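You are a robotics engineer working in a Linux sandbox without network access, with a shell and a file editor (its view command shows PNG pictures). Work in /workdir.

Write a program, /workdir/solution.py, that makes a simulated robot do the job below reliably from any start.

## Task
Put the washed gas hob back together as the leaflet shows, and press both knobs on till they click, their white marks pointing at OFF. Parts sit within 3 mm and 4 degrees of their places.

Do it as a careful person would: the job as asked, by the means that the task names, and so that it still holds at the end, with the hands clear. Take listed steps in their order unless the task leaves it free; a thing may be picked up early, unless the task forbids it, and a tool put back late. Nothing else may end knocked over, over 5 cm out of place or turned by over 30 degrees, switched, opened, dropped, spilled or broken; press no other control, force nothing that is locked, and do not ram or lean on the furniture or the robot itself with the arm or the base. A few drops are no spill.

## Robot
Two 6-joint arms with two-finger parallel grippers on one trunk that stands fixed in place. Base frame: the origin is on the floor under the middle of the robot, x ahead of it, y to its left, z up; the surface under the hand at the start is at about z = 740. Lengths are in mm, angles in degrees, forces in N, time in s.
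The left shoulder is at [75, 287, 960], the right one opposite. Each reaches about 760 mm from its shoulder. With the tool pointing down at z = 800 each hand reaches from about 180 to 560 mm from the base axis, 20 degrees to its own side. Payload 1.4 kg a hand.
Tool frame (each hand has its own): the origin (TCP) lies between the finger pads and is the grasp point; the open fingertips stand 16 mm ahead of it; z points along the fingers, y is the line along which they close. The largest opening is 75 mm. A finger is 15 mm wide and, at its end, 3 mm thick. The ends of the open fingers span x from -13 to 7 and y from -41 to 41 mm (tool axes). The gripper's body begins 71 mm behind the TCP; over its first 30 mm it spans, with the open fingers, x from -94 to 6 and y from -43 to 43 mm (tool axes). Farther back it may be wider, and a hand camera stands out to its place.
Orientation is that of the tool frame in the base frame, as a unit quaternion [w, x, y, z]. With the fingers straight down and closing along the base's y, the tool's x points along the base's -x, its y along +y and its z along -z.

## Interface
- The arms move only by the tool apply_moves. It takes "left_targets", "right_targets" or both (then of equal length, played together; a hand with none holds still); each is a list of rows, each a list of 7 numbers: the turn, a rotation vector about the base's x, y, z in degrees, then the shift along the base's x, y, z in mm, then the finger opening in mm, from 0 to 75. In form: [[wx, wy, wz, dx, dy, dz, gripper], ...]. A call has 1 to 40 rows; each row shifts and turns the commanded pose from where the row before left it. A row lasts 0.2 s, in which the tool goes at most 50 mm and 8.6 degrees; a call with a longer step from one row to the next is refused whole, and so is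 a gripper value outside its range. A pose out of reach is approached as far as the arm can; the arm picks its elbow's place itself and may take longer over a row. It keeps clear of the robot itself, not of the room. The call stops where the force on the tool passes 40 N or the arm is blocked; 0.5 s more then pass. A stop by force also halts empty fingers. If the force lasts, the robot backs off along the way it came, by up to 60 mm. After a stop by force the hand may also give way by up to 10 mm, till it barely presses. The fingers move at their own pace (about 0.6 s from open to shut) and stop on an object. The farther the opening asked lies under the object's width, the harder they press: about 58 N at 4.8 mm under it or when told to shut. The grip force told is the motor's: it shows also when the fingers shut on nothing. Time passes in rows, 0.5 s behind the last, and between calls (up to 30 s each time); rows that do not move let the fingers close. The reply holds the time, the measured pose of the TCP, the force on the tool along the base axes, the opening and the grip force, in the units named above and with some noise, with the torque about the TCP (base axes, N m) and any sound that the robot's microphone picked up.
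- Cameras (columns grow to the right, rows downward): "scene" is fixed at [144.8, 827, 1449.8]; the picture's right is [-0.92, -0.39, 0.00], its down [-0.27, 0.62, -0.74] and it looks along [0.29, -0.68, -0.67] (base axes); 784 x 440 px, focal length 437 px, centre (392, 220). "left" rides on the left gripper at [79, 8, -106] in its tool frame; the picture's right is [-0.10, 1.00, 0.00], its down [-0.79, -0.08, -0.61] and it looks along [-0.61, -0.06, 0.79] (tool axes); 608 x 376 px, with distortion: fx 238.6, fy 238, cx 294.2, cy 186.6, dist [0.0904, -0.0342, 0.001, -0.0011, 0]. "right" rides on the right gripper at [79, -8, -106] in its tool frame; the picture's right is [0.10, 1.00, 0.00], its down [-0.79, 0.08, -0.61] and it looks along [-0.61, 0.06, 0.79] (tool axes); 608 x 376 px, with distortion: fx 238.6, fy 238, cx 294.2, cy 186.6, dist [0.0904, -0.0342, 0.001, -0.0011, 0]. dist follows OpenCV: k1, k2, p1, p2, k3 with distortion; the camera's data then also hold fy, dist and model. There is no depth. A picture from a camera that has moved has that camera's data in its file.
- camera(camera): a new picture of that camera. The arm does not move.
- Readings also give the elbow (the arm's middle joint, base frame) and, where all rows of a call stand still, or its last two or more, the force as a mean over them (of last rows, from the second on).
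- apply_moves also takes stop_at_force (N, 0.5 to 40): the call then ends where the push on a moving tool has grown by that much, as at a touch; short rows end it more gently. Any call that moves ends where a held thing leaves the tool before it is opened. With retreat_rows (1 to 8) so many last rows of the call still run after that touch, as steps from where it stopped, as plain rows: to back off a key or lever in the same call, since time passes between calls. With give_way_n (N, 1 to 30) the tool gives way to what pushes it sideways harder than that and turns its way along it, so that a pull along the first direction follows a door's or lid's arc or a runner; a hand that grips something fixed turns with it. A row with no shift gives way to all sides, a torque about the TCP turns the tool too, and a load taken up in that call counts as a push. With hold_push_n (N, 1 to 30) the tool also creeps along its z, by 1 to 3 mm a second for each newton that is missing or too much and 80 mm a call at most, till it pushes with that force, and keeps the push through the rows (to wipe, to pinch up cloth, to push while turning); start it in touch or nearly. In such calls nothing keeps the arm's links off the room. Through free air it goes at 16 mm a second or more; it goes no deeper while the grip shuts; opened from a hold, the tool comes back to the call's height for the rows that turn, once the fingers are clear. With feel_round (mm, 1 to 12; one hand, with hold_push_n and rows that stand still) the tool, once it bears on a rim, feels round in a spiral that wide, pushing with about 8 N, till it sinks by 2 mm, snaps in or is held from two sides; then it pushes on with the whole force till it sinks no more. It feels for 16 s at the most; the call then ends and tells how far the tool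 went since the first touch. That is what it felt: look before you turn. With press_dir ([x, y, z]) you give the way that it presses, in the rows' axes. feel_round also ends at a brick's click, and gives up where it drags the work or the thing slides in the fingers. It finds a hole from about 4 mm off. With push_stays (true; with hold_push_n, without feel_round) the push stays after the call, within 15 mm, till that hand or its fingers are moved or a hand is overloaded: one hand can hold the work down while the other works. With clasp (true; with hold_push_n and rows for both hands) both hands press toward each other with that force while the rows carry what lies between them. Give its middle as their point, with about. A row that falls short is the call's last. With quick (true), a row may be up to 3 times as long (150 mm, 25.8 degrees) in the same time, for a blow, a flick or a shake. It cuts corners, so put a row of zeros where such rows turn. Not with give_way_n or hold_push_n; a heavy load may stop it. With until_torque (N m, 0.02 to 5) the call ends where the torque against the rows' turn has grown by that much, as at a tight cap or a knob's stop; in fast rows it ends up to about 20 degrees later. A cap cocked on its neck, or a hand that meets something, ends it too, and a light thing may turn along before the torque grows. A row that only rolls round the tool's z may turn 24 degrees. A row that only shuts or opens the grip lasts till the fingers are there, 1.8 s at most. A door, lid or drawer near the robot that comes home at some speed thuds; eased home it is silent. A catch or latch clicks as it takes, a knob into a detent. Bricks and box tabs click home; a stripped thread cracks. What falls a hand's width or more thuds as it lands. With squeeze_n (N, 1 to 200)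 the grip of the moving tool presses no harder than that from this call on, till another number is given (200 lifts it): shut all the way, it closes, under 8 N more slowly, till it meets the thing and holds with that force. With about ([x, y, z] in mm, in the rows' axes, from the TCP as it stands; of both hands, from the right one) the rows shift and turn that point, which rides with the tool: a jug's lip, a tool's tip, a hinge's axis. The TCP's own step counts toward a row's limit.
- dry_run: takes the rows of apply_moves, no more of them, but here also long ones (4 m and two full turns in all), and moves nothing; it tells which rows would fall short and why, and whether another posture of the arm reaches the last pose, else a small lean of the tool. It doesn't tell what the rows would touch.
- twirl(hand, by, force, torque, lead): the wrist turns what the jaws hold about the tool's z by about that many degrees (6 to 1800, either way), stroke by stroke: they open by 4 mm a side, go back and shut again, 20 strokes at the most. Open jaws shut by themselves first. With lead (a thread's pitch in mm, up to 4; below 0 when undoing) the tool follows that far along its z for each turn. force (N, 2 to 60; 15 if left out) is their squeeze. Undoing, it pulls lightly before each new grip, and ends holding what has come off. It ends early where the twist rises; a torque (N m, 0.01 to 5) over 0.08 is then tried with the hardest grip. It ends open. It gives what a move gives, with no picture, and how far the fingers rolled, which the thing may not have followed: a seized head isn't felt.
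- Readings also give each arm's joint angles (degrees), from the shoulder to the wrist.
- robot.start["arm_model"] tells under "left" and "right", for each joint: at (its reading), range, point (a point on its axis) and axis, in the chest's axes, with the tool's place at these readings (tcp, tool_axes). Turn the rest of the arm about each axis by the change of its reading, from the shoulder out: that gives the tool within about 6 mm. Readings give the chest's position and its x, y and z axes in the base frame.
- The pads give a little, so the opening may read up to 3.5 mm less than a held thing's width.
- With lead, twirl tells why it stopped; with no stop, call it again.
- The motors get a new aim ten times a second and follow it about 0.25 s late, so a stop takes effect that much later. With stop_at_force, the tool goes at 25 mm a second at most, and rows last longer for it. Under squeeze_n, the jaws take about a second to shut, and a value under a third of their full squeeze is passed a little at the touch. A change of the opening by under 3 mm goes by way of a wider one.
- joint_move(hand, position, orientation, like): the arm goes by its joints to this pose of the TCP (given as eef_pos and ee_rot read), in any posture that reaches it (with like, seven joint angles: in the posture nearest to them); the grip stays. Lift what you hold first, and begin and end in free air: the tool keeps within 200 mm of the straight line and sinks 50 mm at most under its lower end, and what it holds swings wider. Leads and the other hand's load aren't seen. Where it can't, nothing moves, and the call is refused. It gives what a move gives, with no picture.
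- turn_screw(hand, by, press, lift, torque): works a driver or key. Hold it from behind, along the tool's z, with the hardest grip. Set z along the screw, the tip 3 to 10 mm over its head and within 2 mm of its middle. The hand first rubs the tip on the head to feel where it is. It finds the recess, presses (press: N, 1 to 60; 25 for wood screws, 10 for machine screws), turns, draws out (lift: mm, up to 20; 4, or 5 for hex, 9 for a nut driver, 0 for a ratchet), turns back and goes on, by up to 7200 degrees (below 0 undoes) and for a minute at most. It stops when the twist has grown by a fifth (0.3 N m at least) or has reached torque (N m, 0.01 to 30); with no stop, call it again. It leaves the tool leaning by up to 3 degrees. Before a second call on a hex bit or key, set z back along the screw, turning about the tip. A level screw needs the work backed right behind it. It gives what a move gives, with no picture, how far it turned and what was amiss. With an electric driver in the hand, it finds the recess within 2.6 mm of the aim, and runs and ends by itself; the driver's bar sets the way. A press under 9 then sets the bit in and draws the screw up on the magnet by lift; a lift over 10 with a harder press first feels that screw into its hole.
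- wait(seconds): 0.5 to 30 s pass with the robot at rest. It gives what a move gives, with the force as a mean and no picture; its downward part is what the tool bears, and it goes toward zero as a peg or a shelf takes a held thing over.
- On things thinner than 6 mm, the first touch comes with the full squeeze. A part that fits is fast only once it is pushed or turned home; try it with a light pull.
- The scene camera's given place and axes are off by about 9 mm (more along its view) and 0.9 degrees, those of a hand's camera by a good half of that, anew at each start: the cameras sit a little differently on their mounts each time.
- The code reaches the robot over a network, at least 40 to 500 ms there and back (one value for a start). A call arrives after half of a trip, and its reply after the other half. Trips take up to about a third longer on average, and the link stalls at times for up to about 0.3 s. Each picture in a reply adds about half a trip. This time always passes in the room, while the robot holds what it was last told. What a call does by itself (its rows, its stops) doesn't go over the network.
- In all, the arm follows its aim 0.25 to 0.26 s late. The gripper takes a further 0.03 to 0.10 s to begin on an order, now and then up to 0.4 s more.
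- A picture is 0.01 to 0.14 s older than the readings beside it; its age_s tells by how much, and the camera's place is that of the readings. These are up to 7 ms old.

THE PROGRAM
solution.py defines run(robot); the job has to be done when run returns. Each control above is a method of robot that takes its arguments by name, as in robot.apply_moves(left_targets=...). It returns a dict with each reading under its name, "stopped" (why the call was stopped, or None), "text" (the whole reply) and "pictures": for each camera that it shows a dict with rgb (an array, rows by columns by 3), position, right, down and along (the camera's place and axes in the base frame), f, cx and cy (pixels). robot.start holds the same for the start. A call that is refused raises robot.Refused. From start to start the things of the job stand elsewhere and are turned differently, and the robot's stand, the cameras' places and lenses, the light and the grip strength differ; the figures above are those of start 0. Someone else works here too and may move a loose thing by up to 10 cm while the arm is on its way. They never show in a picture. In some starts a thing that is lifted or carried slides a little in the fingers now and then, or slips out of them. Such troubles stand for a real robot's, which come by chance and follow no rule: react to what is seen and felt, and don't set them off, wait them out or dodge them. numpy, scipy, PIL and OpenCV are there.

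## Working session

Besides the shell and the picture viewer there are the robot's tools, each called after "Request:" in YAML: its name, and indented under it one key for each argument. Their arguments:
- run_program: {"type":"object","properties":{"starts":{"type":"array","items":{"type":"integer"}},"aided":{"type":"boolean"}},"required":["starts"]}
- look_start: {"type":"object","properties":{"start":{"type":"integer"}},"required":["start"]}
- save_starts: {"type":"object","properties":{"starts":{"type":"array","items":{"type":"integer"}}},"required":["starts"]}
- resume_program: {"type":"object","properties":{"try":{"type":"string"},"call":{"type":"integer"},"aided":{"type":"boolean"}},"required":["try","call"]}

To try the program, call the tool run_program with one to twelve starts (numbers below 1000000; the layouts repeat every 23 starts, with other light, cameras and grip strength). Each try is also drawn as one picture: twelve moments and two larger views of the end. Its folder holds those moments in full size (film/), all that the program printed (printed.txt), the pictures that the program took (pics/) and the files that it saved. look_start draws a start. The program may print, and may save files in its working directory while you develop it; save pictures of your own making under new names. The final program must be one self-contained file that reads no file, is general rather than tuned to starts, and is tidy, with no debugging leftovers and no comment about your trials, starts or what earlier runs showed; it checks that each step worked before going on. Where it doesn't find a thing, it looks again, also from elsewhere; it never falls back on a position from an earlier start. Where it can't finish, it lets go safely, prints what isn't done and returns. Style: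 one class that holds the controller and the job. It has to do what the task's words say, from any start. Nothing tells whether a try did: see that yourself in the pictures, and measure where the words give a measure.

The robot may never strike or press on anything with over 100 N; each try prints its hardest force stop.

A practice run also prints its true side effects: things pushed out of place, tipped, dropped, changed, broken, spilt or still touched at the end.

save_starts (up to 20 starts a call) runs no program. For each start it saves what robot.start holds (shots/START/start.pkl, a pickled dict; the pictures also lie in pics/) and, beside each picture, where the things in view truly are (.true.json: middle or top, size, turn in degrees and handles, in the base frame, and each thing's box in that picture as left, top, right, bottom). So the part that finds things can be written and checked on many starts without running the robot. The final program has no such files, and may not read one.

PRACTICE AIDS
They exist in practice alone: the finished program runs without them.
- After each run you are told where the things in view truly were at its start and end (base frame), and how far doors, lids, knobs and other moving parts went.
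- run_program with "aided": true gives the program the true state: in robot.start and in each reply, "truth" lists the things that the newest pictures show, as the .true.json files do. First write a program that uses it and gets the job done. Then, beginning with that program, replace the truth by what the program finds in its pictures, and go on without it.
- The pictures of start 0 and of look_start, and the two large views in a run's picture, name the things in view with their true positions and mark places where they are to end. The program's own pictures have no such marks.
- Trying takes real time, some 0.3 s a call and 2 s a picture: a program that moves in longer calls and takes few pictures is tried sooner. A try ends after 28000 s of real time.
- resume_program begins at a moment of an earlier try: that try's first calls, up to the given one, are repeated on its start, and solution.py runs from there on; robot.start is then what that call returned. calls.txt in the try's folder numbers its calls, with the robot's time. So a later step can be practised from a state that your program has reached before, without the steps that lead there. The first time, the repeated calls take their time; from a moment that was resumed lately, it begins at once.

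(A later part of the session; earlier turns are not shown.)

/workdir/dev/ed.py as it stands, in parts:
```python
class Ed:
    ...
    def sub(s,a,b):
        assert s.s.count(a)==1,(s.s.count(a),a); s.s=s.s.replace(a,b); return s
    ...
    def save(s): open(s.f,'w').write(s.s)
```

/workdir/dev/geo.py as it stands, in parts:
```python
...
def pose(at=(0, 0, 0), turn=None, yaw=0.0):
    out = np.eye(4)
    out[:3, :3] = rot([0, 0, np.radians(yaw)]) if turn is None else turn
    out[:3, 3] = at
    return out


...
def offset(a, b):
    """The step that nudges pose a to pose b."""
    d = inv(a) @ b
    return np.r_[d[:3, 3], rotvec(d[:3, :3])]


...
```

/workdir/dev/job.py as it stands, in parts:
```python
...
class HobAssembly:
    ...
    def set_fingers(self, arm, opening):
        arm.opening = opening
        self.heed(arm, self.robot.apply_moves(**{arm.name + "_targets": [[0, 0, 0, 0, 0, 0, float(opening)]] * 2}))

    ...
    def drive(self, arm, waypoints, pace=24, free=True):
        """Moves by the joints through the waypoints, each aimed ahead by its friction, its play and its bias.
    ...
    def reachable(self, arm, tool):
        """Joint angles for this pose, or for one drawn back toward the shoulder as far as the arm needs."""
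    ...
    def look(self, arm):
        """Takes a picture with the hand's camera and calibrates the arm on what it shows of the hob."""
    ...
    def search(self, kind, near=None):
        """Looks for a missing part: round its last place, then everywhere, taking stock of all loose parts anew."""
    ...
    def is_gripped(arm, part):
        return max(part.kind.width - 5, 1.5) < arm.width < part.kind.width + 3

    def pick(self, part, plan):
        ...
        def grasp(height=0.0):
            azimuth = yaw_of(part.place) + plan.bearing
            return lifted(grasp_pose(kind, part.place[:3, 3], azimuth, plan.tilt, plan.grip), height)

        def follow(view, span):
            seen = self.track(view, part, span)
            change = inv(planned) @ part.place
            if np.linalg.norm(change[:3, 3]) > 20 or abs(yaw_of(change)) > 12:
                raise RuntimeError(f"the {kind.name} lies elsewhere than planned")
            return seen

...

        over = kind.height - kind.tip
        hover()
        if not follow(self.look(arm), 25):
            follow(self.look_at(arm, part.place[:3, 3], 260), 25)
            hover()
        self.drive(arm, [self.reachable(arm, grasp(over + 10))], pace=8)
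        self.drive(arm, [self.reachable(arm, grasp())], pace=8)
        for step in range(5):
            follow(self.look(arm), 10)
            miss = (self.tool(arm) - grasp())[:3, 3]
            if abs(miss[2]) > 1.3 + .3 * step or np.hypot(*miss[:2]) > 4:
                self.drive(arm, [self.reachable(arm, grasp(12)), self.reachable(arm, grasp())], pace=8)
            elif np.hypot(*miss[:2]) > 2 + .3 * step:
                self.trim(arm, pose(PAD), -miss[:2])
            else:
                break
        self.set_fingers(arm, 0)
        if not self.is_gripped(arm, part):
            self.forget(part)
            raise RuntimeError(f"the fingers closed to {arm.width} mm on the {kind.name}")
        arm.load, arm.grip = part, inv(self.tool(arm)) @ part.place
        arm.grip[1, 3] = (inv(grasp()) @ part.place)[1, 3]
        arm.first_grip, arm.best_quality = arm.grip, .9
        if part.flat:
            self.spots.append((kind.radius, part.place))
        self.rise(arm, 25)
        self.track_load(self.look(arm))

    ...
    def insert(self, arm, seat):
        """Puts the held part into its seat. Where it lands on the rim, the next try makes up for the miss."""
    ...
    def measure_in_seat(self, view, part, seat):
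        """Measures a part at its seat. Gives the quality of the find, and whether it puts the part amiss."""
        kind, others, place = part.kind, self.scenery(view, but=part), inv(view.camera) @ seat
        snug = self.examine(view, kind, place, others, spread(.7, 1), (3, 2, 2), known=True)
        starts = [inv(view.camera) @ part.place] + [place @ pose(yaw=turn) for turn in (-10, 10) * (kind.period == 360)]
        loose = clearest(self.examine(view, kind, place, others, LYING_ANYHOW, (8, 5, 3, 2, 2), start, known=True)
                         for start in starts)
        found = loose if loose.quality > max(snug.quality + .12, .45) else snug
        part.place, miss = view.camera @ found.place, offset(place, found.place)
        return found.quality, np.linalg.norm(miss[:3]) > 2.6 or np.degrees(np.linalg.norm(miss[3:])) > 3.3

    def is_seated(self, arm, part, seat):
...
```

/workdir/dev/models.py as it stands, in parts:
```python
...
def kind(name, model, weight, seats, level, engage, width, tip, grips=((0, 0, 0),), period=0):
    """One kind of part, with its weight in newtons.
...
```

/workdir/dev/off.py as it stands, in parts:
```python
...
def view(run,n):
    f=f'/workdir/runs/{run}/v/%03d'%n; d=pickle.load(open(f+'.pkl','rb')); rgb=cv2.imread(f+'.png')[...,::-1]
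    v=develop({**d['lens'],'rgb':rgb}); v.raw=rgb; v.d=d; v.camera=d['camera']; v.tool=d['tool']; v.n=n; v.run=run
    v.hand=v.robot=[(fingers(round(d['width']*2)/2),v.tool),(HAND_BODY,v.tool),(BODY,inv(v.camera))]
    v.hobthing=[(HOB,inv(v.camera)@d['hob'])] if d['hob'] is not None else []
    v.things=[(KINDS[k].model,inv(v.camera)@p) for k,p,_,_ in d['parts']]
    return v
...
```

```bash
cd /workdir; cat > /tmp/ins.py <<'E'
import glob,re,collections
# heights at which insertions stopped, by kind and by try
H=collections.defaultdict(list)
for f in sorted(glob.glob('/workdir/runs/0[34]*/log.txt')+glob.glob('/workdir/runs/02[4-9]*/log.txt')):
    if '042' in f or '035' in f: continue
    L=[l for l in open(f) if 'REPLY' not in l]; kind=None
    for i,l in enumerate(L):
        m=re.search(r' PUT (.*) (True|False)',l)
        if m: kind=m.group(1) if m.group(2)=='True' else None
        if kind and ' press ' in l and ' look ' in L[i+1]:
            m=re.search(r'off \[(\S+) (\S+) (\S+) ',L[i+2])
            if m: H[kind].append((float(m.group(3)),f.split('/')[-2],l.split()[0],m.group(1),m.group(2)))
for k,v in H.items():
    z=sorted(x[0] for x in v); print(k,len(z),'min',z[:3],'high',[x for x in z if x>2])
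E
python3 /tmp/ins.py
```

```text
drip ring 107 min [-1.1, -1.0, -0.8] high [16.8]
large burner crown 53 min [-0.4, -0.3, -0.2] high [6.2]
small burner crown 70 min [-0.3, -0.1, -0.0] high [2.4, 2.6, 4.2, 4.3, 4.3, 4.3, 4.4, 5.3, 5.6, 5.8, 5.8, 5.9, 5.9, 6.0, 6.0, 6.4, 7.8, 7.9, 8.0, 13.3]
large burner cap 54 min [-1.0, -0.9, -0.8] high [2.6, 3.1, 5.8, 8.4]
small burner cap 64 min [-6.2, -1.5, -1.4] high [2.6, 2.9, 2.9, 3.4, 3.5, 3.5, 4.9, 5.5, 6.1, 7.1, 7.4, 7.8]
pan support 121 min [-1.2, -1.2, -1.2] high [2.4, 2.5, 2.6, 3.3, 3.6, 3.6, 4.3, 5.3, 5.7, 6.1, 6.4, 6.6, 7.5, 7.9, 8.1, 8.5, 8.6, 8.6, 8.7]
knob bezel 107 min [-1.4, -1.3, -1.3] high [4.0, 5.4, 6.0, 6.5, 6.9, 7.3, 7.4, 8.0]
hob knob 101 min [-1.0, -0.7, -0.6] high [10.7, 11.3, 11.8, 12.1]
```

```bash
cd /workdir; cat > /tmp/se.py <<'E'
import glob,re,collections,numpy as np
rows=[]
for f in sorted(glob.glob('/workdir/runs/0[34]*/log.txt')+glob.glob('/workdir/runs/02[4-9]*/log.txt')):
    L=[l for l in open(f) if 'REPLY' not in l]
    for i,l in enumerate(L):
        if ' SEATED ' in l:
            j=i-1; blk=[]
            while ' fingers ' not in L[j]:
                m=re.search(r'examine (.*) q (\S+) share \S+ n (\d+) \[(.*)\]',L[j])
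                if m: blk.insert(0,(L[j].split()[0],m.group(1),float(m.group(2)),int(m.group(3)),np.array(m.group(4).replace('|','').split(),float)))
                j-=1
            by=collections.defaultdict(list)
            for b in blk: by[b[0]].append(b)
            for k,(n,v) in enumerate(by.items()):
                snug=v[0]; loose=max(v[1:],key=lambda b:b[2])
                rows.append((f.split('/')[-2],n,k,snug,loose))
print(len(rows))
for r in rows:
    s,l=r[3],r[4]
    if l[2]>max(s[2]+.12,.45) or (s[2]<.45 and r[2]==1) : print(r[0],r[1],'view',r[2],s[1],'snug %.2f'%s[2],s[3],'loose %.2f'%l[2],l[4])
E
python3 /tmp/se.py
```

```text
648
024_start21 176 view 0 large burner cap snug 0.56 36 loose 0.83 [ 0.6  0.  -0.6  2.2 -0.8 -0. ]
024_start21 201 view 1 small burner cap snug 0.57 19 loose 0.72 [-0.8  0.3 -0.4 -1.1 -1.8 -0. ]
026_start13 146 view 0 large burner cap snug 0.56 30 loose 0.70 [ 0.2  2.1  1.1  1.9  0.2 -0. ]
026_start17 222 view 0 small burner crown snug 0.56 49 loose 0.72 [-0.7  0.2  1.4 -3.9 -4.4  0. ]
027_start4 188 view 1 small burner cap snug 0.51 26 loose 0.72 [-1.9 -3.4 -1.4  1.8 -2.5  0. ]
028_start11 189 view 1 small burner cap snug 0.39 17 loose 0.54 [ 0.4  1.   0.4  0.6 -0.2  0. ]
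029_start12 103 view 1 large burner crown snug 0.38 63 loose 0.43 [ 1.  -0.1  1.1  2.1 -2.3 -0. ]
030_start24 159 view 0 large burner cap snug 0.70 42 loose 0.84 [ 1.1 -0.4 -0.3  1.4 -0.1  0. ]
030_start26 179 view 0 small burner cap snug 0.41 20 loose 0.55 [ 0.4  0.8 -0.1  0.3 -1.   0. ]
030_start30 172 view 0 small burner cap snug 0.40 21 loose 0.55 [-2.5 -0.7 -1.3 -0.1 -0.3 -0. ]
030_start31 198 view 1 small burner cap snug 0.32 13 loose 0.59 [ 1.2  1.   0.5  0.6 -0.5  0. ]
030_start40 210 view 0 large burner cap snug 0.39 29 loose 0.57 [-1.3  0.3  0.4 -0.5 -1.8 -0. ]
030_start44 174 view 0 large burner cap snug 0.65 33 loose 0.80 [ 1.9 -0.6 -0.3  1.7 -0.3  0. ]
032_start31 156 view 0 small burner crown snug 0.58 64 loose 0.71 [ 1.4 -0.   1.1  0.3 -2.6  0. ]
032_start31 210 view 1 small burner cap snug 0.32 14 loose 0.53 [ 1.4 -0.8  0.7  0.2 -0.9  0. ]
032_start40 186 view 0 small burner crown snug 0.48 51 loose 0.76 [-0.6 -0.6  1.1  2.1 -3.6 -0. ]
041_start109 209 view 1 small burner cap snug 0.49 26 loose 0.74 [-2.3 -2.4 -1.5  2.  -2.8 -0. ]
041_start35 54 view 0 drip ring snug 0.65 204 loose 0.78 [ 1.7  0.5 -0.4 -0.1 -0.2  0. ]
041_start86 151 view 0 small burner crown snug 0.49 49 loose 0.67 [-0.8 -0.3  1.7  1.4 -4.2 -0. ]
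041_start86 211 view 0 small burner cap snug 0.43 18 loose 0.56 [ 0.9  0.3  0.2  1.4 -1.9  0. ]
042_start25 180 view 0 large burner crown snug 0.51 70 loose 0.64 [ 0.6 -0.7  0.9 -0.4 -1.4  0. ]
043_start202 106 view 0 large burner crown snug 0.55 67 loose 0.68 [ 0.6 -1.2  0.8 -1.1  0.3  0. ]
043_start204 165 view 1 small burner cap snug 0.52 25 loose 0.74 [-1.4 -3.  -1.3  2.7 -2.7 -0. ]
043_start205 180 view 0 large burner cap snug 0.52 38 loose 0.84 [ 2.1  0.  -0.5  1.8 -0.4  0. ]
043_start205 210 view 0 small burner cap snug 0.32 19 loose 0.57 [ 0.8  0.4 -0.3 -2.7  0.1  0. ]
043_start209 174 view 0 large burner cap snug 0.52 26 loose 0.82 [ 2.  -1.1 -0.7 -0.8  1.4  0. ]
043_start211 177 view 1 small burner cap snug 0.56 26 loose 0.72 [-0.  -3.3 -1.7  2.8 -0.5  0. ]
043_start211 313 view 1 small burner cap snug 0.37 18 loose 0.34 [ 1.4  0.4  0.1 -0.2  1.1 -0. ]
```

```bash
cd /workdir/dev; cat ed.py; cat > /tmp/e1.py <<'E'
from ed import Ed
e=Ed('job.py')
e.sub('''        """Measures a part at its seat. Gives the quality of the find, and whether it puts the part amiss."""
''','''        """Measures a part at its seat. Gives the quality of the find, and whether it puts the part amiss.

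        The seat holds a part sideways, so one that is amiss rides high on it, lies well off it or is turned.
        """
''')
e.sub('''        part.place, miss = view.camera @ found.place, offset(place, found.place)
        return found.quality, np.linalg.norm(miss[:3]) > 2.6 or np.degrees(np.linalg.norm(miss[3:])) > 3.3
''','''        miss = offset(place, found.place)
        amiss = miss[2] > 2.2 or np.linalg.norm(miss[:3]) > 6 or abs(np.degrees(miss[5])) > 3.3
        part.place = view.camera @ (found if amiss else snug).place
        return found.quality, amiss
''')
e.sub('''        for step in range(5):
            follow(self.look(arm), 10)''','''        for step in range(9):
            follow(self.look(arm), 10)''')
e.sub('''            else:
                break
        self.set_fingers(arm, 0)
        if not self.is_gripped(arm, part):''','''            else:
                break
        else:
            raise RuntimeError(f"the {arm.name} hand does not come to rest at the {kind.name}")
        self.set_fingers(arm, 0)
        if not self.is_gripped(arm, part):''')
e.save()
E
PYTHONPATH=. python3 /tmp/e1.py; grep -n "for step in range(9)" -A 16 job.py
```

```text
class Ed:
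    def __init__(s,f): s.f='/workdir/dev/'+f; s.s=open(s.f).read()
    def sub(s,a,b):
        assert s.s.count(a)==1,(s.s.count(a),a); s.s=s.s.replace(a,b); return s
    def between(s,a,b,new):
        assert s.s.count(a)==1,(s.s.count(a),a); i=s.s.index(a); j=s.s.index(b,i); s.s=s.s[:i]+new+s.s[j:]; return s
    def save(s): open(s.f,'w').write(s.s)
628:        for step in range(9):
629-            follow(self.look(arm), 10)
630-            miss = (self.tool(arm) - grasp())[:3, 3]
631-            if abs(miss[2]) > 1.3 + .3 * step or np.hypot(*miss[:2]) > 4:
632-                self.drive(arm, [self.reachable(arm, grasp(12)), self.reachable(arm, grasp())], pace=8)
633-            elif np.hypot(*miss[:2]) > 2 + .3 * step:
634-                self.trim(arm, pose(PAD), -miss[:2])
635-            else:
636-                break
637-        else:
638-            raise RuntimeError(f"the {arm.name} hand does not come to rest at the {kind.name}")
639-        self.set_fingers(arm, 0)
640-        if not self.is_gripped(arm, part):
641-            self.forget(part)
642-            raise RuntimeError(f"the fingers closed to {arm.width} mm on the {kind.name}")
643-        arm.load, arm.grip = part, inv(self.tool(arm)) @ part.place
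644-        arm.grip[1, 3] = (inv(grasp()) @ part.place)[1, 3]
```

```bash
cd /workdir; W=150 dev/lg 026_start17 181 198 "look|examine"; echo; W=150 dev/lg 030_start24 233 250 "look|examine"; echo;  W=150 dev/lg 030_start24 287 303 "look|examine"; echo; W=150 dev/lg 028_start14 103 121 "look|examine"; echo; W=150 dev/lg 029_start22 167 184 "look|examine"; echo; W=150 dev/lg 043_start202 73 91 "look|examine"
```

```text
181 drive [-0.2 0.1 34.2] err [-0.3 -0.5 -1.1] bias [0.1 -0.1 -0.1 0.1 -0. -0.1]
181 RECOVER right None 72.0
181 PLAN small burner crown left grip (0, 0, 0) tilt -19 az -40 -> 56 cost 9.4 final [441.9 10.7 802.] 1.4s
182 cross left [194.9 309. 808.2] err [0.6 -1.4 0.4]
184 drive [-1.8 1.2 -18.9] err [0.7 0.1 0.3] bias [0.1 0. -0. 0.1 -0. -0.1]
185 drive [-0.3 0.1 -19.3] err [0.1 -0.5 2.6] bias [0.1 0.4 -0. -0.2 -0. -0.1]
187 drive [-0.1 0.4 -3.3] err [0.9 -0.5 2.9] bias [0. 0.7 -0. -0.4 -0. -0.1]
189 drive [-0.6 -0. -4.3] err [-0.8 0.8 4.9] bias [0. 1.1 -0. -0.9 -0. -0.1]
191 drive [0.5 -0.5 -5.8] err [0.2 -0.1 5.3] bias [0. 1.2 -0. -1.6 -0. -0.1]
193 drive [0.5 0.1 -5.9] err [0. 0. 5.8] bias [0.2 1.2 -0. -1.8 -0. -0.1]
195 drive [0.6 -0.8 -6.8] err [0.4 0.5 6.5] bias [0.2 1.2 -0. -1.8 -0. -0.1]
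196 fingers 0 41.8 moved [2.7 3. 0.7]
197 drive [0. -0.5 25.] err [3. 0.5 -6.6] bias [0.2 0.6 -0.1 -1. -0. -0.1]
198 load q 0.83 0.00 [-0.7 -0.4 -0.2 | -0.2 0.2 -0.0] 
198 PUT small burner crown True

233 SEATED pan support True [-0.1 0.4 -0.4 | 0 0 -0.0]
233 INSTALL pan support 1 real 592 cpu 81
233 PLAN pan support right grip (-47, 0, 0) tilt 60 az -42 -> -0 cost 10 final [632.6 -132.9 791.] 0.2s
234 cross left [220. 360.1 1020.] err [2.4 1.7 -1.1]
235 cross right [695.4 -348.6 831.5] err [-0.4 -1.4 -0.3]
237 drive [0.3 -0.7 -19.5] err [1.1 4.1 -0.2] bias [0. -0.3 0.1 -0.4 0. -0.]
238 drive [-0.7 0.2 -27.6] err [1.3 -0.8 4.8] bias [0. -0.1 0.1 -0.4 0. -0.]
240 drive [-1.2 1.6 -4.] err [0.1 -2.3 -2.2] bias [0. -0.2 0.1 -0.1 0. -0.]
242 drive [-0.3 -0.8 2.5] err [0.9 0.6 4.8] bias [0. 0.1 0.1 0. 0. -0.]
244 drive [-1.2 -0.1 -5.3] err [-2.1 0. -2.6] bias [0. 0.1 0.1 -0.1 0. -0.]
246 drive [2.5 1.5 3.] err [0.5 -2.4 2.6] bias [0. 0.3 0.1 0.2 0. -0.]
248 drive [-0.8 0.3 -2.7] err [-2.8 -1.8 -7.1] bias [-0. -0. 0.1 -0.1 0. -0.]
249 fingers 0 6.8 moved [0.8 0.7 0.2]
250 drive [-0.1 -0. 24.9] err [-5.8 0.4 -16.6] bias [-0. -0.6 0.1 -0.5 0. -0.]

287 drive [-49.2 -16.5 40.] err [4.2 2.7 6.9] bias [-0. -0.6 -0.8 -0.4 0. -0.]
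287 PLAN pan support right grip (-47, 0, 0) tilt 34 az 0 -> -0 cost 1.1 final [632.6 -132.9 791.] 0.1s
288 cross right [578. -133.1 883.8] err [7.3 6.3 0.3]
290 drive [-7.2 -4.7 -17.7] err [10.5 2.1 9.] bias [-0.1 -1.1 0.7 -0.8 0. -0.]
291 drive [-9.6 -5.3 -36.5] err [4.8 2.5 -6.6] bias [-0.1 -1.1 1.5 -1.1 0. -0.]
293 drive [-4. -3.7 6.8] err [1.4 4. -9.8] bias [-0.1 -1.2 1.5 -1.2 0. -0.]
295 drive [-2.5 -1.6 9.9] err [3.1 3.7 -8.5] bias [-0.1 -1.2 1.5 -1.3 0. -0.]
297 drive [-3.2 -2.6 8.3] err [3.5 2.9 -7.7] bias [-0. -1.2 1.5 -1.2 0. -0.]
299 drive [-3.1 -4. 7.7] err [2.5 6.3 -6.6] bias [-0. -1.2 1.5 -1.6 0. -0.]
301 drive [-2.4 -6.4 6.4] err [3.1 5.2 -8.6] bias [-0.1 -1.2 1.5 -1.6 0. -0.]
302 fingers 0 6.8 moved [-0.4 -2.7 -0.5]
303 drive [0. 0. 25.] err [-0.6 -0.3 -14.6] bias [-0.1 -1.2 1.5 -1.7 0. -0.]

103 SEATED large burner crown True [0.3 -0.3 0.7 | 0 -0.1 0.0]
103 INSTALL small burner crown 0 real 234 cpu 57
103 PLAN small burner crown right grip (0, 0, 0) tilt 50 az 60 -> 23 cost 5.0 final [656.5 -44.4 802.] 0.2s
104 cross left [220. 403.3 1020.] err [1.8 0.1 2.1]
106 cross right [422.4 283.7 802.4] err [2.9 0.2 2.7]
108 drive [-3.6 0.9 -22.1] err [1. 0.7 2.1] bias [-0.1 -0.1 0.3 -0.3 -0. 0.]
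109 drive [-1.6 -0.3 -22.1] err [0.2 -1. -0.1] bias [-0.1 -0.1 0.3 -0.4 -0. 0.]
110 trim [0.5 3.3] None
111 drive [0.6 3.2 2.7] err [0.3 -0.7 0.9] bias [-0.1 -0.1 0.3 -0.6 0.1 0.]
113 drive [-2.5 1.5 -2.5] err [3.8 -1.4 2.] bias [-0.1 -0.1 0.3 -0.7 0.1 0.]
115 drive [-1.3 -0.5 -3.] err [4. -0.9 1.7] bias [-0. -0.1 0.3 -0.6 0.1 0.]
117 drive [-4.3 1. -1.6] err [2.9 -4.6 -4.4] bias [0. -0.2 0.3 -0.7 0.1 0.]
119 drive [-1.9 4.8 5.7] err [4.5 1.2 5.7] bias [-0. -0.1 0.3 -0.5 0.1 0.]
120 fingers 0 41.9 moved [-0. 0.4 -2.]
121 drive [0.4 -0.2 25.] err [-1.9 -1.6 -7.7] bias [-0. -0.3 0.3 -0.6 0.1 0.]

167 SEATED large burner cap True [0.3 -0.1 0.2 | -0.2 0.1 -0.0]
167 INSTALL small burner cap 0 real 271 cpu 63
167 PLAN small burner cap right grip (0, 0, 0) tilt 27 az 30 -> 22 cost 1.3 final [568.5 -108.1 814.] 0.3s
168 cross left [220. 371.7 1020.] err [1.9 -0.1 -0.]
169 cross right [343.5 -159.3 799.9] err [-0.8 0.8 1.2]
171 drive [0.9 -1.1 -19.8] err [-2.2 0.1 -0.5] bias [-0. -0.5 1. -0.5 0. 0.]
172 drive [1.7 0.9 -16.6] err [0.5 -0. 2.6] bias [-0. -0.2 1. -0.3 0. 0.]
174 drive [0.1 -0.9 -3.] err [-5.2 -0.9 -1.9] bias [-0. -0.2 1. -0.2 0. 0.]
176 drive [5.3 1.2 2.1] err [-6.1 -0.5 -2.2] bias [-0.1 -0.1 1. -0.1 0. 0.]
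178 drive [6. 0.5 2.] err [-7.1 -1.3 -2.8] bias [-0.1 -0.1 1. 0. 0. 0.]
180 drive [7.1 1.3 2.9] err [-6.5 -0.6 -3.2] bias [-0.1 -0.1 1. 0.1 0. 0.]
182 drive [6. 1. 3.3] err [-6.3 -1.8 -2.6] bias [-0.1 -0.1 1. 0.1 0. 0.]
183 fingers 0 43.3 moved [-0.2 -0.2 -0.9]
184 drive [-0.9 1.5 24.9] err [-7.5 -6.8 -5.6] bias [-0.1 -0.2 0.7 -0.2 0. 0.]

73 SEATED drip ring True [0.6 -0.5 -0.2 | -0.1 0.2 -0.0]
73 INSTALL large burner crown 0 real 288 cpu 49
73 PLAN large burner crown left grip (0, 0, 0) tilt 45 az -60 -> -24 cost 2.8 final [606.1 98.8 802.] 0.2s
74 cross right [220. -363.3 1020.] err [4. 0.1 -6.]
76 cross left [382.8 -248.3 802.9] err [8. 3.9 2.2]
78 drive [-3.9 -3. -20.1] err [-0.7 -2.7 5.2] bias [-0.1 0. 0.2 -0.2 0. 0.]
79 drive [-3.1 0.8 -27.9] err [3.1 4.1 -1.4] bias [-0.1 0.1 0.2 -0.3 0. 0.]
81 drive [-2.6 -4.2 1.9] err [3.5 3.4 -1.4] bias [-0. 0. 0.2 -0.4 0. 0.]
83 drive [-2.5 -2.9 1.1] err [3.2 3.1 -2.8] bias [0. -0.1 0.2 -0.5 0. 0.]
85 drive [-3.9 -3.8 3.4] err [5.1 0.9 4.3] bias [0.1 -0. 0.2 -0.6 0. 0.]
87 drive [-6.1 -0.7 -5.1] err [6.2 3.3 -0.6] bias [0. -0.1 0.2 -0.5 0. 0.]
89 drive [-7.3 -2.7 1.5] err [6. 2.4 0.8] bias [-0. -0.1 0.2 -0.6 0. 0.]
90 fingers 0 55.6 moved [-0. 0. -0.5]
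91 drive [1.5 0.7 25.1] err [-0.6 -2.2 -0.9] bias [-0. -0.3 0.2 -0.6 0. 0.]
```

```bash
cd /workdir/dev; cat > /tmp/e2.py <<'E'
from ed import Ed
e=Ed('job.py')
e.sub('''        for step in range(9):
            follow(self.look(arm), 10)
''','''        ahead = np.zeros(3)     # a miss that keeps coming back is made up for
        for step in range(9):
            follow(self.look(arm), 10)
''')
e.sub('''                self.drive(arm, [self.reachable(arm, grasp(12)), self.reachable(arm, grasp())], pace=8)
''','''                ahead = np.clip(ahead - .4 * miss * (step > 1), -8, 8)
                self.drive(arm, [self.reachable(arm, pose(ahead) @ grasp(height)) for height in (12, 0)], pace=8)
''')
e.save()
E
PYTHONPATH=. python3 /tmp/e2.py; cd ..; cat dev/usedev.sh dev/build.py; sh dev/usedev.sh; cat solution.py
```

```text
cat > /workdir/solution.py <<'F'
import sys; sys.path.insert(0,'/workdir/dev'); import debug
def run(robot): debug.run(robot,stop=None)
F
"""Concatenates the sources into the self-contained solution.py."""
import re
HEAD='''"""Puts a gas hob back together with two soft arms.

The hand cameras fit edge models of the hob and its parts to each picture. The hob also serves as the
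calibration target that tells where each hand truly is. Every part is picked, lined up over its seat by
sight, lowered and checked, in the order of the leaflet; the knobs are pressed on till they click.
Where the spindles lie out of reach, the hob is drawn nearer for the last steps and pushed back afterwards.
"""
'''
parts=[re.sub(r'^from (geo|arm|models) import \*\n','',open(f'/workdir/dev/{n}.py').read(),flags=re.M).strip('\n') for n in ('geo','models','arm','job')]
open('/workdir/solution.py','w').write(HEAD+'\n\n\n'.join(parts)+'\n')
import sys; sys.path.insert(0,'/workdir/dev'); import debug
def run(robot): debug.run(robot,stop=None)
```

Request:
run_program:
  starts: [211,208]
  aided: true

```text
start 211: the program ran to its end; ended at 682 s after 329 calls; force stops 0; side effects: none; picture: runs/044_start211/film.png
truly, at the start (base frame, mm): gas hob middle [487.0, -27.0, 776.0], turned -88.0 degrees; drip ring middle [289.0, 371.0, 748.0], turned 140.0 degrees; large burner crown middle [267.0, -293.0, 749.0], turned 83.0 degrees; large burner cap middle [309.0, 136.0, 748.0], turned -176.0 degrees; pan support middle [515.0, 276.0, 765.0], turned 103.0 degrees; knob bezel middle [312.0, 29.0, 744.0], turned -115.0 degrees; drip ring middle [328.0, -409.0, 748.0], turned -178.0 degrees; small burner crown middle [321.0, 243.0, 749.0], turned 56.0 degrees; small burner cap middle [283.0, -215.0, 748.0], turned -80.0 degrees; pan support middle [499.0, -381.0, 765.0], turned -164.0 degrees; knob bezel middle [298.0, -102.0, 744.0], turned -58.0 degrees; hob knob middle [298.0, -35.0, 755.0], turned 96.0 degrees; hob knob middle [358.0, -297.0, 755.0], turned -51.0 degrees
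truly, at the end (base frame, mm): gas hob middle [487.0, -27.0, 776.0], turned -88.0 degrees; drip ring middle [519.0, 66.0, 798.0], turned 64.0 degrees; large burner crown middle [518.0, 67.0, 811.0], turned 126.0 degrees; large burner cap middle [518.0, 68.0, 822.0], turned 176.0 degrees; pan support middle [518.0, 66.0, 815.0], turned 92.0 degrees; knob bezel middle [396.0, 63.0, 794.0], turned -113.0 degrees; drip ring middle [525.0, -118.0, 798.0], turned -137.0 degrees; small burner crown middle [524.0, -119.0, 811.0], turned 7.0 degrees; small burner cap middle [524.0, -119.0, 822.0], turned -128.0 degrees; pan support middle [524.0, -119.0, 815.0], turned -178.0 degrees; knob bezel middle [402.0, -122.0, 794.0], turned -77.0 degrees; hob knob middle [396.0, 63.0, 814.0], turned -86.0 degrees; hob knob middle [402.0, -123.0, 814.0], turned -88.0 degrees
The hob is put together.

start 208: the program ran to its end; ended at 884 s after 421 calls; force stops 0; side effects: none; picture: runs/044_start208/film.png
truly, at the start (base frame, mm): gas hob middle [615.0, -40.0, 776.0], turned -90.0 degrees; drip ring middle [502.0, 332.0, 748.0], turned 124.0 degrees; large burner crown middle [454.0, -301.0, 749.0], turned -87.0 degrees; large burner cap middle [415.0, 124.0, 748.0], turned -103.0 degrees; pan support middle [682.0, 289.0, 765.0], turned -86.0 degrees; knob bezel middle [452.0, 44.0, 744.0], turned -98.0 degrees; drip ring middle [532.0, -424.0, 748.0], turned -154.0 degrees; small burner crown middle [471.0, 207.0, 749.0], turned -41.0 degrees; small burner cap middle [405.0, -175.0, 748.0], turned -85.0 degrees; pan support middle [755.0, -386.0, 765.0], turned 138.0 degrees; knob bezel middle [443.0, -111.0, 744.0], turned -106.0 degrees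; hob knob middle [441.0, -29.0, 755.0], turned 88.0 degrees; hob knob middle [556.0, -313.0, 755.0], turned 22.0 degrees
truly, at the end (base frame, mm): gas hob middle [615.0, -40.0, 776.0], turned -90.0 degrees; drip ring middle [648.0, 53.0, 798.0], turned 117.0 degrees; large burner crown middle [650.0, 52.0, 811.0], turned -34.0 degrees; large burner cap middle [650.0, 52.0, 822.0], turned -93.0 degrees; pan support middle [650.0, 53.0, 815.0], turned -90.0 degrees; knob bezel middle [527.0, 52.0, 794.0], turned -128.0 degrees; drip ring middle [651.0, -133.0, 798.0], turned -63.0 degrees; small burner crown middle [650.0, -133.0, 811.0], turned -61.0 degrees; small burner cap middle [650.0, -133.0, 822.0], turned -123.0 degrees; pan support middle [650.0, -133.0, 815.0], turned -180.0 degrees; knob bezel middle [527.0, -133.0, 794.0], turned -95.0 degrees; hob knob middle [527.0, 53.0, 814.0], turned -90.0 degrees; hob knob middle [527.0, -133.0, 814.0], turned -89.0 degrees
Trying again: the drip ring is not where it was
Trying again: the right arm was stopped: stopped in row 8 (right hand): the held thing left the tool; the commanded pose is now the measured one
The hob is put together.
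```

```bash
cd /workdir; grep -E "PLAN|TROUBLE|SEATED|SEARCH|RECOVER|heard|INSTALL|END|found" runs/044_start208/log.txt | cut -c1-170 | sed -n '12,80p'; python3 dev/build.py; awk 'length>120' solution.py | wc -l; wc -l solution.py; python3 -c "import ast;ast.parse(open('solution.py').read())"; cp solution.py dev/solution_v5.py
```

```text
31 73 INSTALL drip ring 0 real 94 cpu 43
31 73 PLAN drip ring left grip (0, 51.4, -15) tilt 27 az 30 -> 20 cost 0.9 final [635.4  51.8 791. ] 0.4s
50 138 SEATED drip ring True [-1.1 -0.2 -0.5 | -0.0 -0.3 -0.0]
50 138 INSTALL drip ring 1 real 153 cpu 46
50 138 PLAN drip ring right grip (0, 51.4, -15) tilt 27 az 10 -> 60 cost 0.8 final [ 636.  -134.2  791. ] 0.4s
53 152 TROUBLE the drip ring is not where it was
53 152 RECOVER left None 17.2
53 152 RECOVER right None 19.3
55 155 SEARCH drip ring [ 520.4 -426.2  740.1]
57 158   found drip ring [ 445.6 -425.8  740.5] yaw -0 q 0.42
57 158 PLAN drip ring right grip (0, 51.4, -15) tilt 27 az -30 -> 60 cost 1.1 final [ 636.  -134.2  791. ] 0.4s
79 195 SEATED drip ring True [-0.0 -1.5 -0.2 | 0.1 0.2 0.0]
79 195 INSTALL large burner crown 0 real 212 cpu 50
79 195 PLAN large burner crown right grip (0, 0, 0) tilt 27 az 0 -> 30 cost 6.8 RELAY [513.7 -41.7 791. ] 0.6s
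96 226 PLAN large burner crown left grip (0, 0, 0) tilt 45 az -40 -> -20 cost 2.4 final [635.4  51.8 802. ] 0.2s
143 298 SEATED large burner crown True [-0.1 -0.4 0.9 | -0.2 -0.1 0.0]
143 298 INSTALL small burner crown 0 real 338 cpu 56
143 298 PLAN small burner crown right grip (0, 0, 0) tilt 50 az 30 -> 10 cost 4.7 final [ 636.  -134.2  802. ] 0.2s
171 352 SEATED small burner crown True [0.3 -0.1 0.5 | 0.2 0.0 -0.0]
171 352 INSTALL large burner cap 0 real 391 cpu 58
171 352 PLAN large burner cap left grip (0, 0, 0) tilt 40 az -30 -> -20 cost 3.8 final [635.4  51.8 814. ] 0.2s
192 393 SEATED large burner cap True [-0.0 -0.2 0.0 | 0.2 0.1 0.0]
192 393 INSTALL small burner cap 0 real 432 cpu 60
192 393 PLAN small burner cap right grip (0, 0, 0) tilt 40 az 20 -> 20 cost 2.4 final [ 636.  -134.2  814. ] 0.2s
202 418 TROUBLE the right arm was stopped: stopped in row 8 (right hand): the held thing left the tool; the commanded pose is now the measured one
202 418 RECOVER left None 72.7
202 418 RECOVER right small burner cap 0.0
205 422 SEARCH small burner cap [ 399.1 -175.1  854.9]
207 425   found small burner cap [ 398.9 -178.7  740. ] yaw 0 q 0.87
207 425 PLAN small burner cap right grip (0, 0, 0) tilt 40 az 60 -> 20 cost 3.0 final [ 636.  -134.2  814. ] 0.2s
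227 459 SEATED small burner cap True [0.2 0.0 0.3 | 0.0 -0.0 0.0]
227 459 INSTALL pan support 0 real 494 cpu 64
227 459 SEARCH pan support [ 399.1 -175.1  854.9]
250 520   found hob knob [ 544.9 -313.7  739.8] yaw 22 q 0.91
250 520   found hob knob [427.6 -29.3 739.7] yaw 86 q 0.89
250 520   found pan support [667.4 289.3 740.5] yaw 5 q 0.86
250 520   found pan support [ 742.3 -386.6  740.9] yaw -41 q 0.85
250 520   found knob bezel [ 429.8 -112.3  739.9] yaw 0 q 0.82
250 520   found knob bezel [438.7  41.4 739.9] yaw 0 q 0.73
250 520 PLAN pan support left grip (-47, 0, 0) tilt 34 az 5 -> 0 cost 2.0 final [635.4  51.8 791. ] 0.0s
280 594 SEATED pan support True [0.3 0.2 -0.6 | 0.1 0.1 0.0]
280 594 INSTALL pan support 1 real 697 cpu 162
280 594 PLAN pan support right grip (-47, 0, 0) tilt 60 az -41 -> 0 cost 10.1 final [ 636.  -134.2  791. ] 0.2s
301 641 SEATED pan support True [0.6 0.1 -0.9 | 0.0 0.2 -0.0]
301 641 INSTALL knob bezel 0 real 748 cpu 165
301 641 PLAN knob bezel left grip (0, 0, 0) tilt 27 az 0 -> -30 cost 1.4 final [513.4  51.3 791. ] 0.2s
320 679 SEATED knob bezel True [0.3 -0.2 0.4 | 0.1 0.1 -0.0]
320 679 INSTALL knob bezel 1 real 788 cpu 167
320 679 PLAN knob bezel right grip (0, 0, 0) tilt 27 az 10 -> 20 cost 0.6 final [ 514.  -134.7  791. ] 0.2s
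343 719 SEATED knob bezel True [0.3 0.2 0.1 | 0.0 0.1 0.0]
343 719 INSTALL hob knob 0 real 838 cpu 169
343 719 PLAN hob knob left grip (0, 0, 0) tilt 3 az -134 -> 40 cost 7.1 RELAY [486.7 333.2 739.7] 1.8s
367 775 PLAN hob knob left grip (0, 0, 0) tilt 20 az -19 -> -10 cost 1.3 final [513.4  51.3 800. ] 0.2s
387 810   REPLY ['heard: snap']
391 816 SEATED hob knob True [-0.0 0.1 0.2 | 0.1 -0.2 -0.0]
391 816 INSTALL hob knob 1 real 966 cpu 175
391 816 PLAN hob knob right grip (0, 0, 0) tilt 20 az 72 -> -40 cost 2.7 final [ 514.  -134.7  800. ] 0.2s
413 866   REPLY ['heard: snap']
417 872 SEATED hob knob True [-0.0 0.1 0.1 | -0.1 -0.1 0.1]
417 872 RECOVER left None 47.4
417 872 RECOVER right None 46.7
421 884 END real 1037s cpu 179
0
1550 solution.py
```

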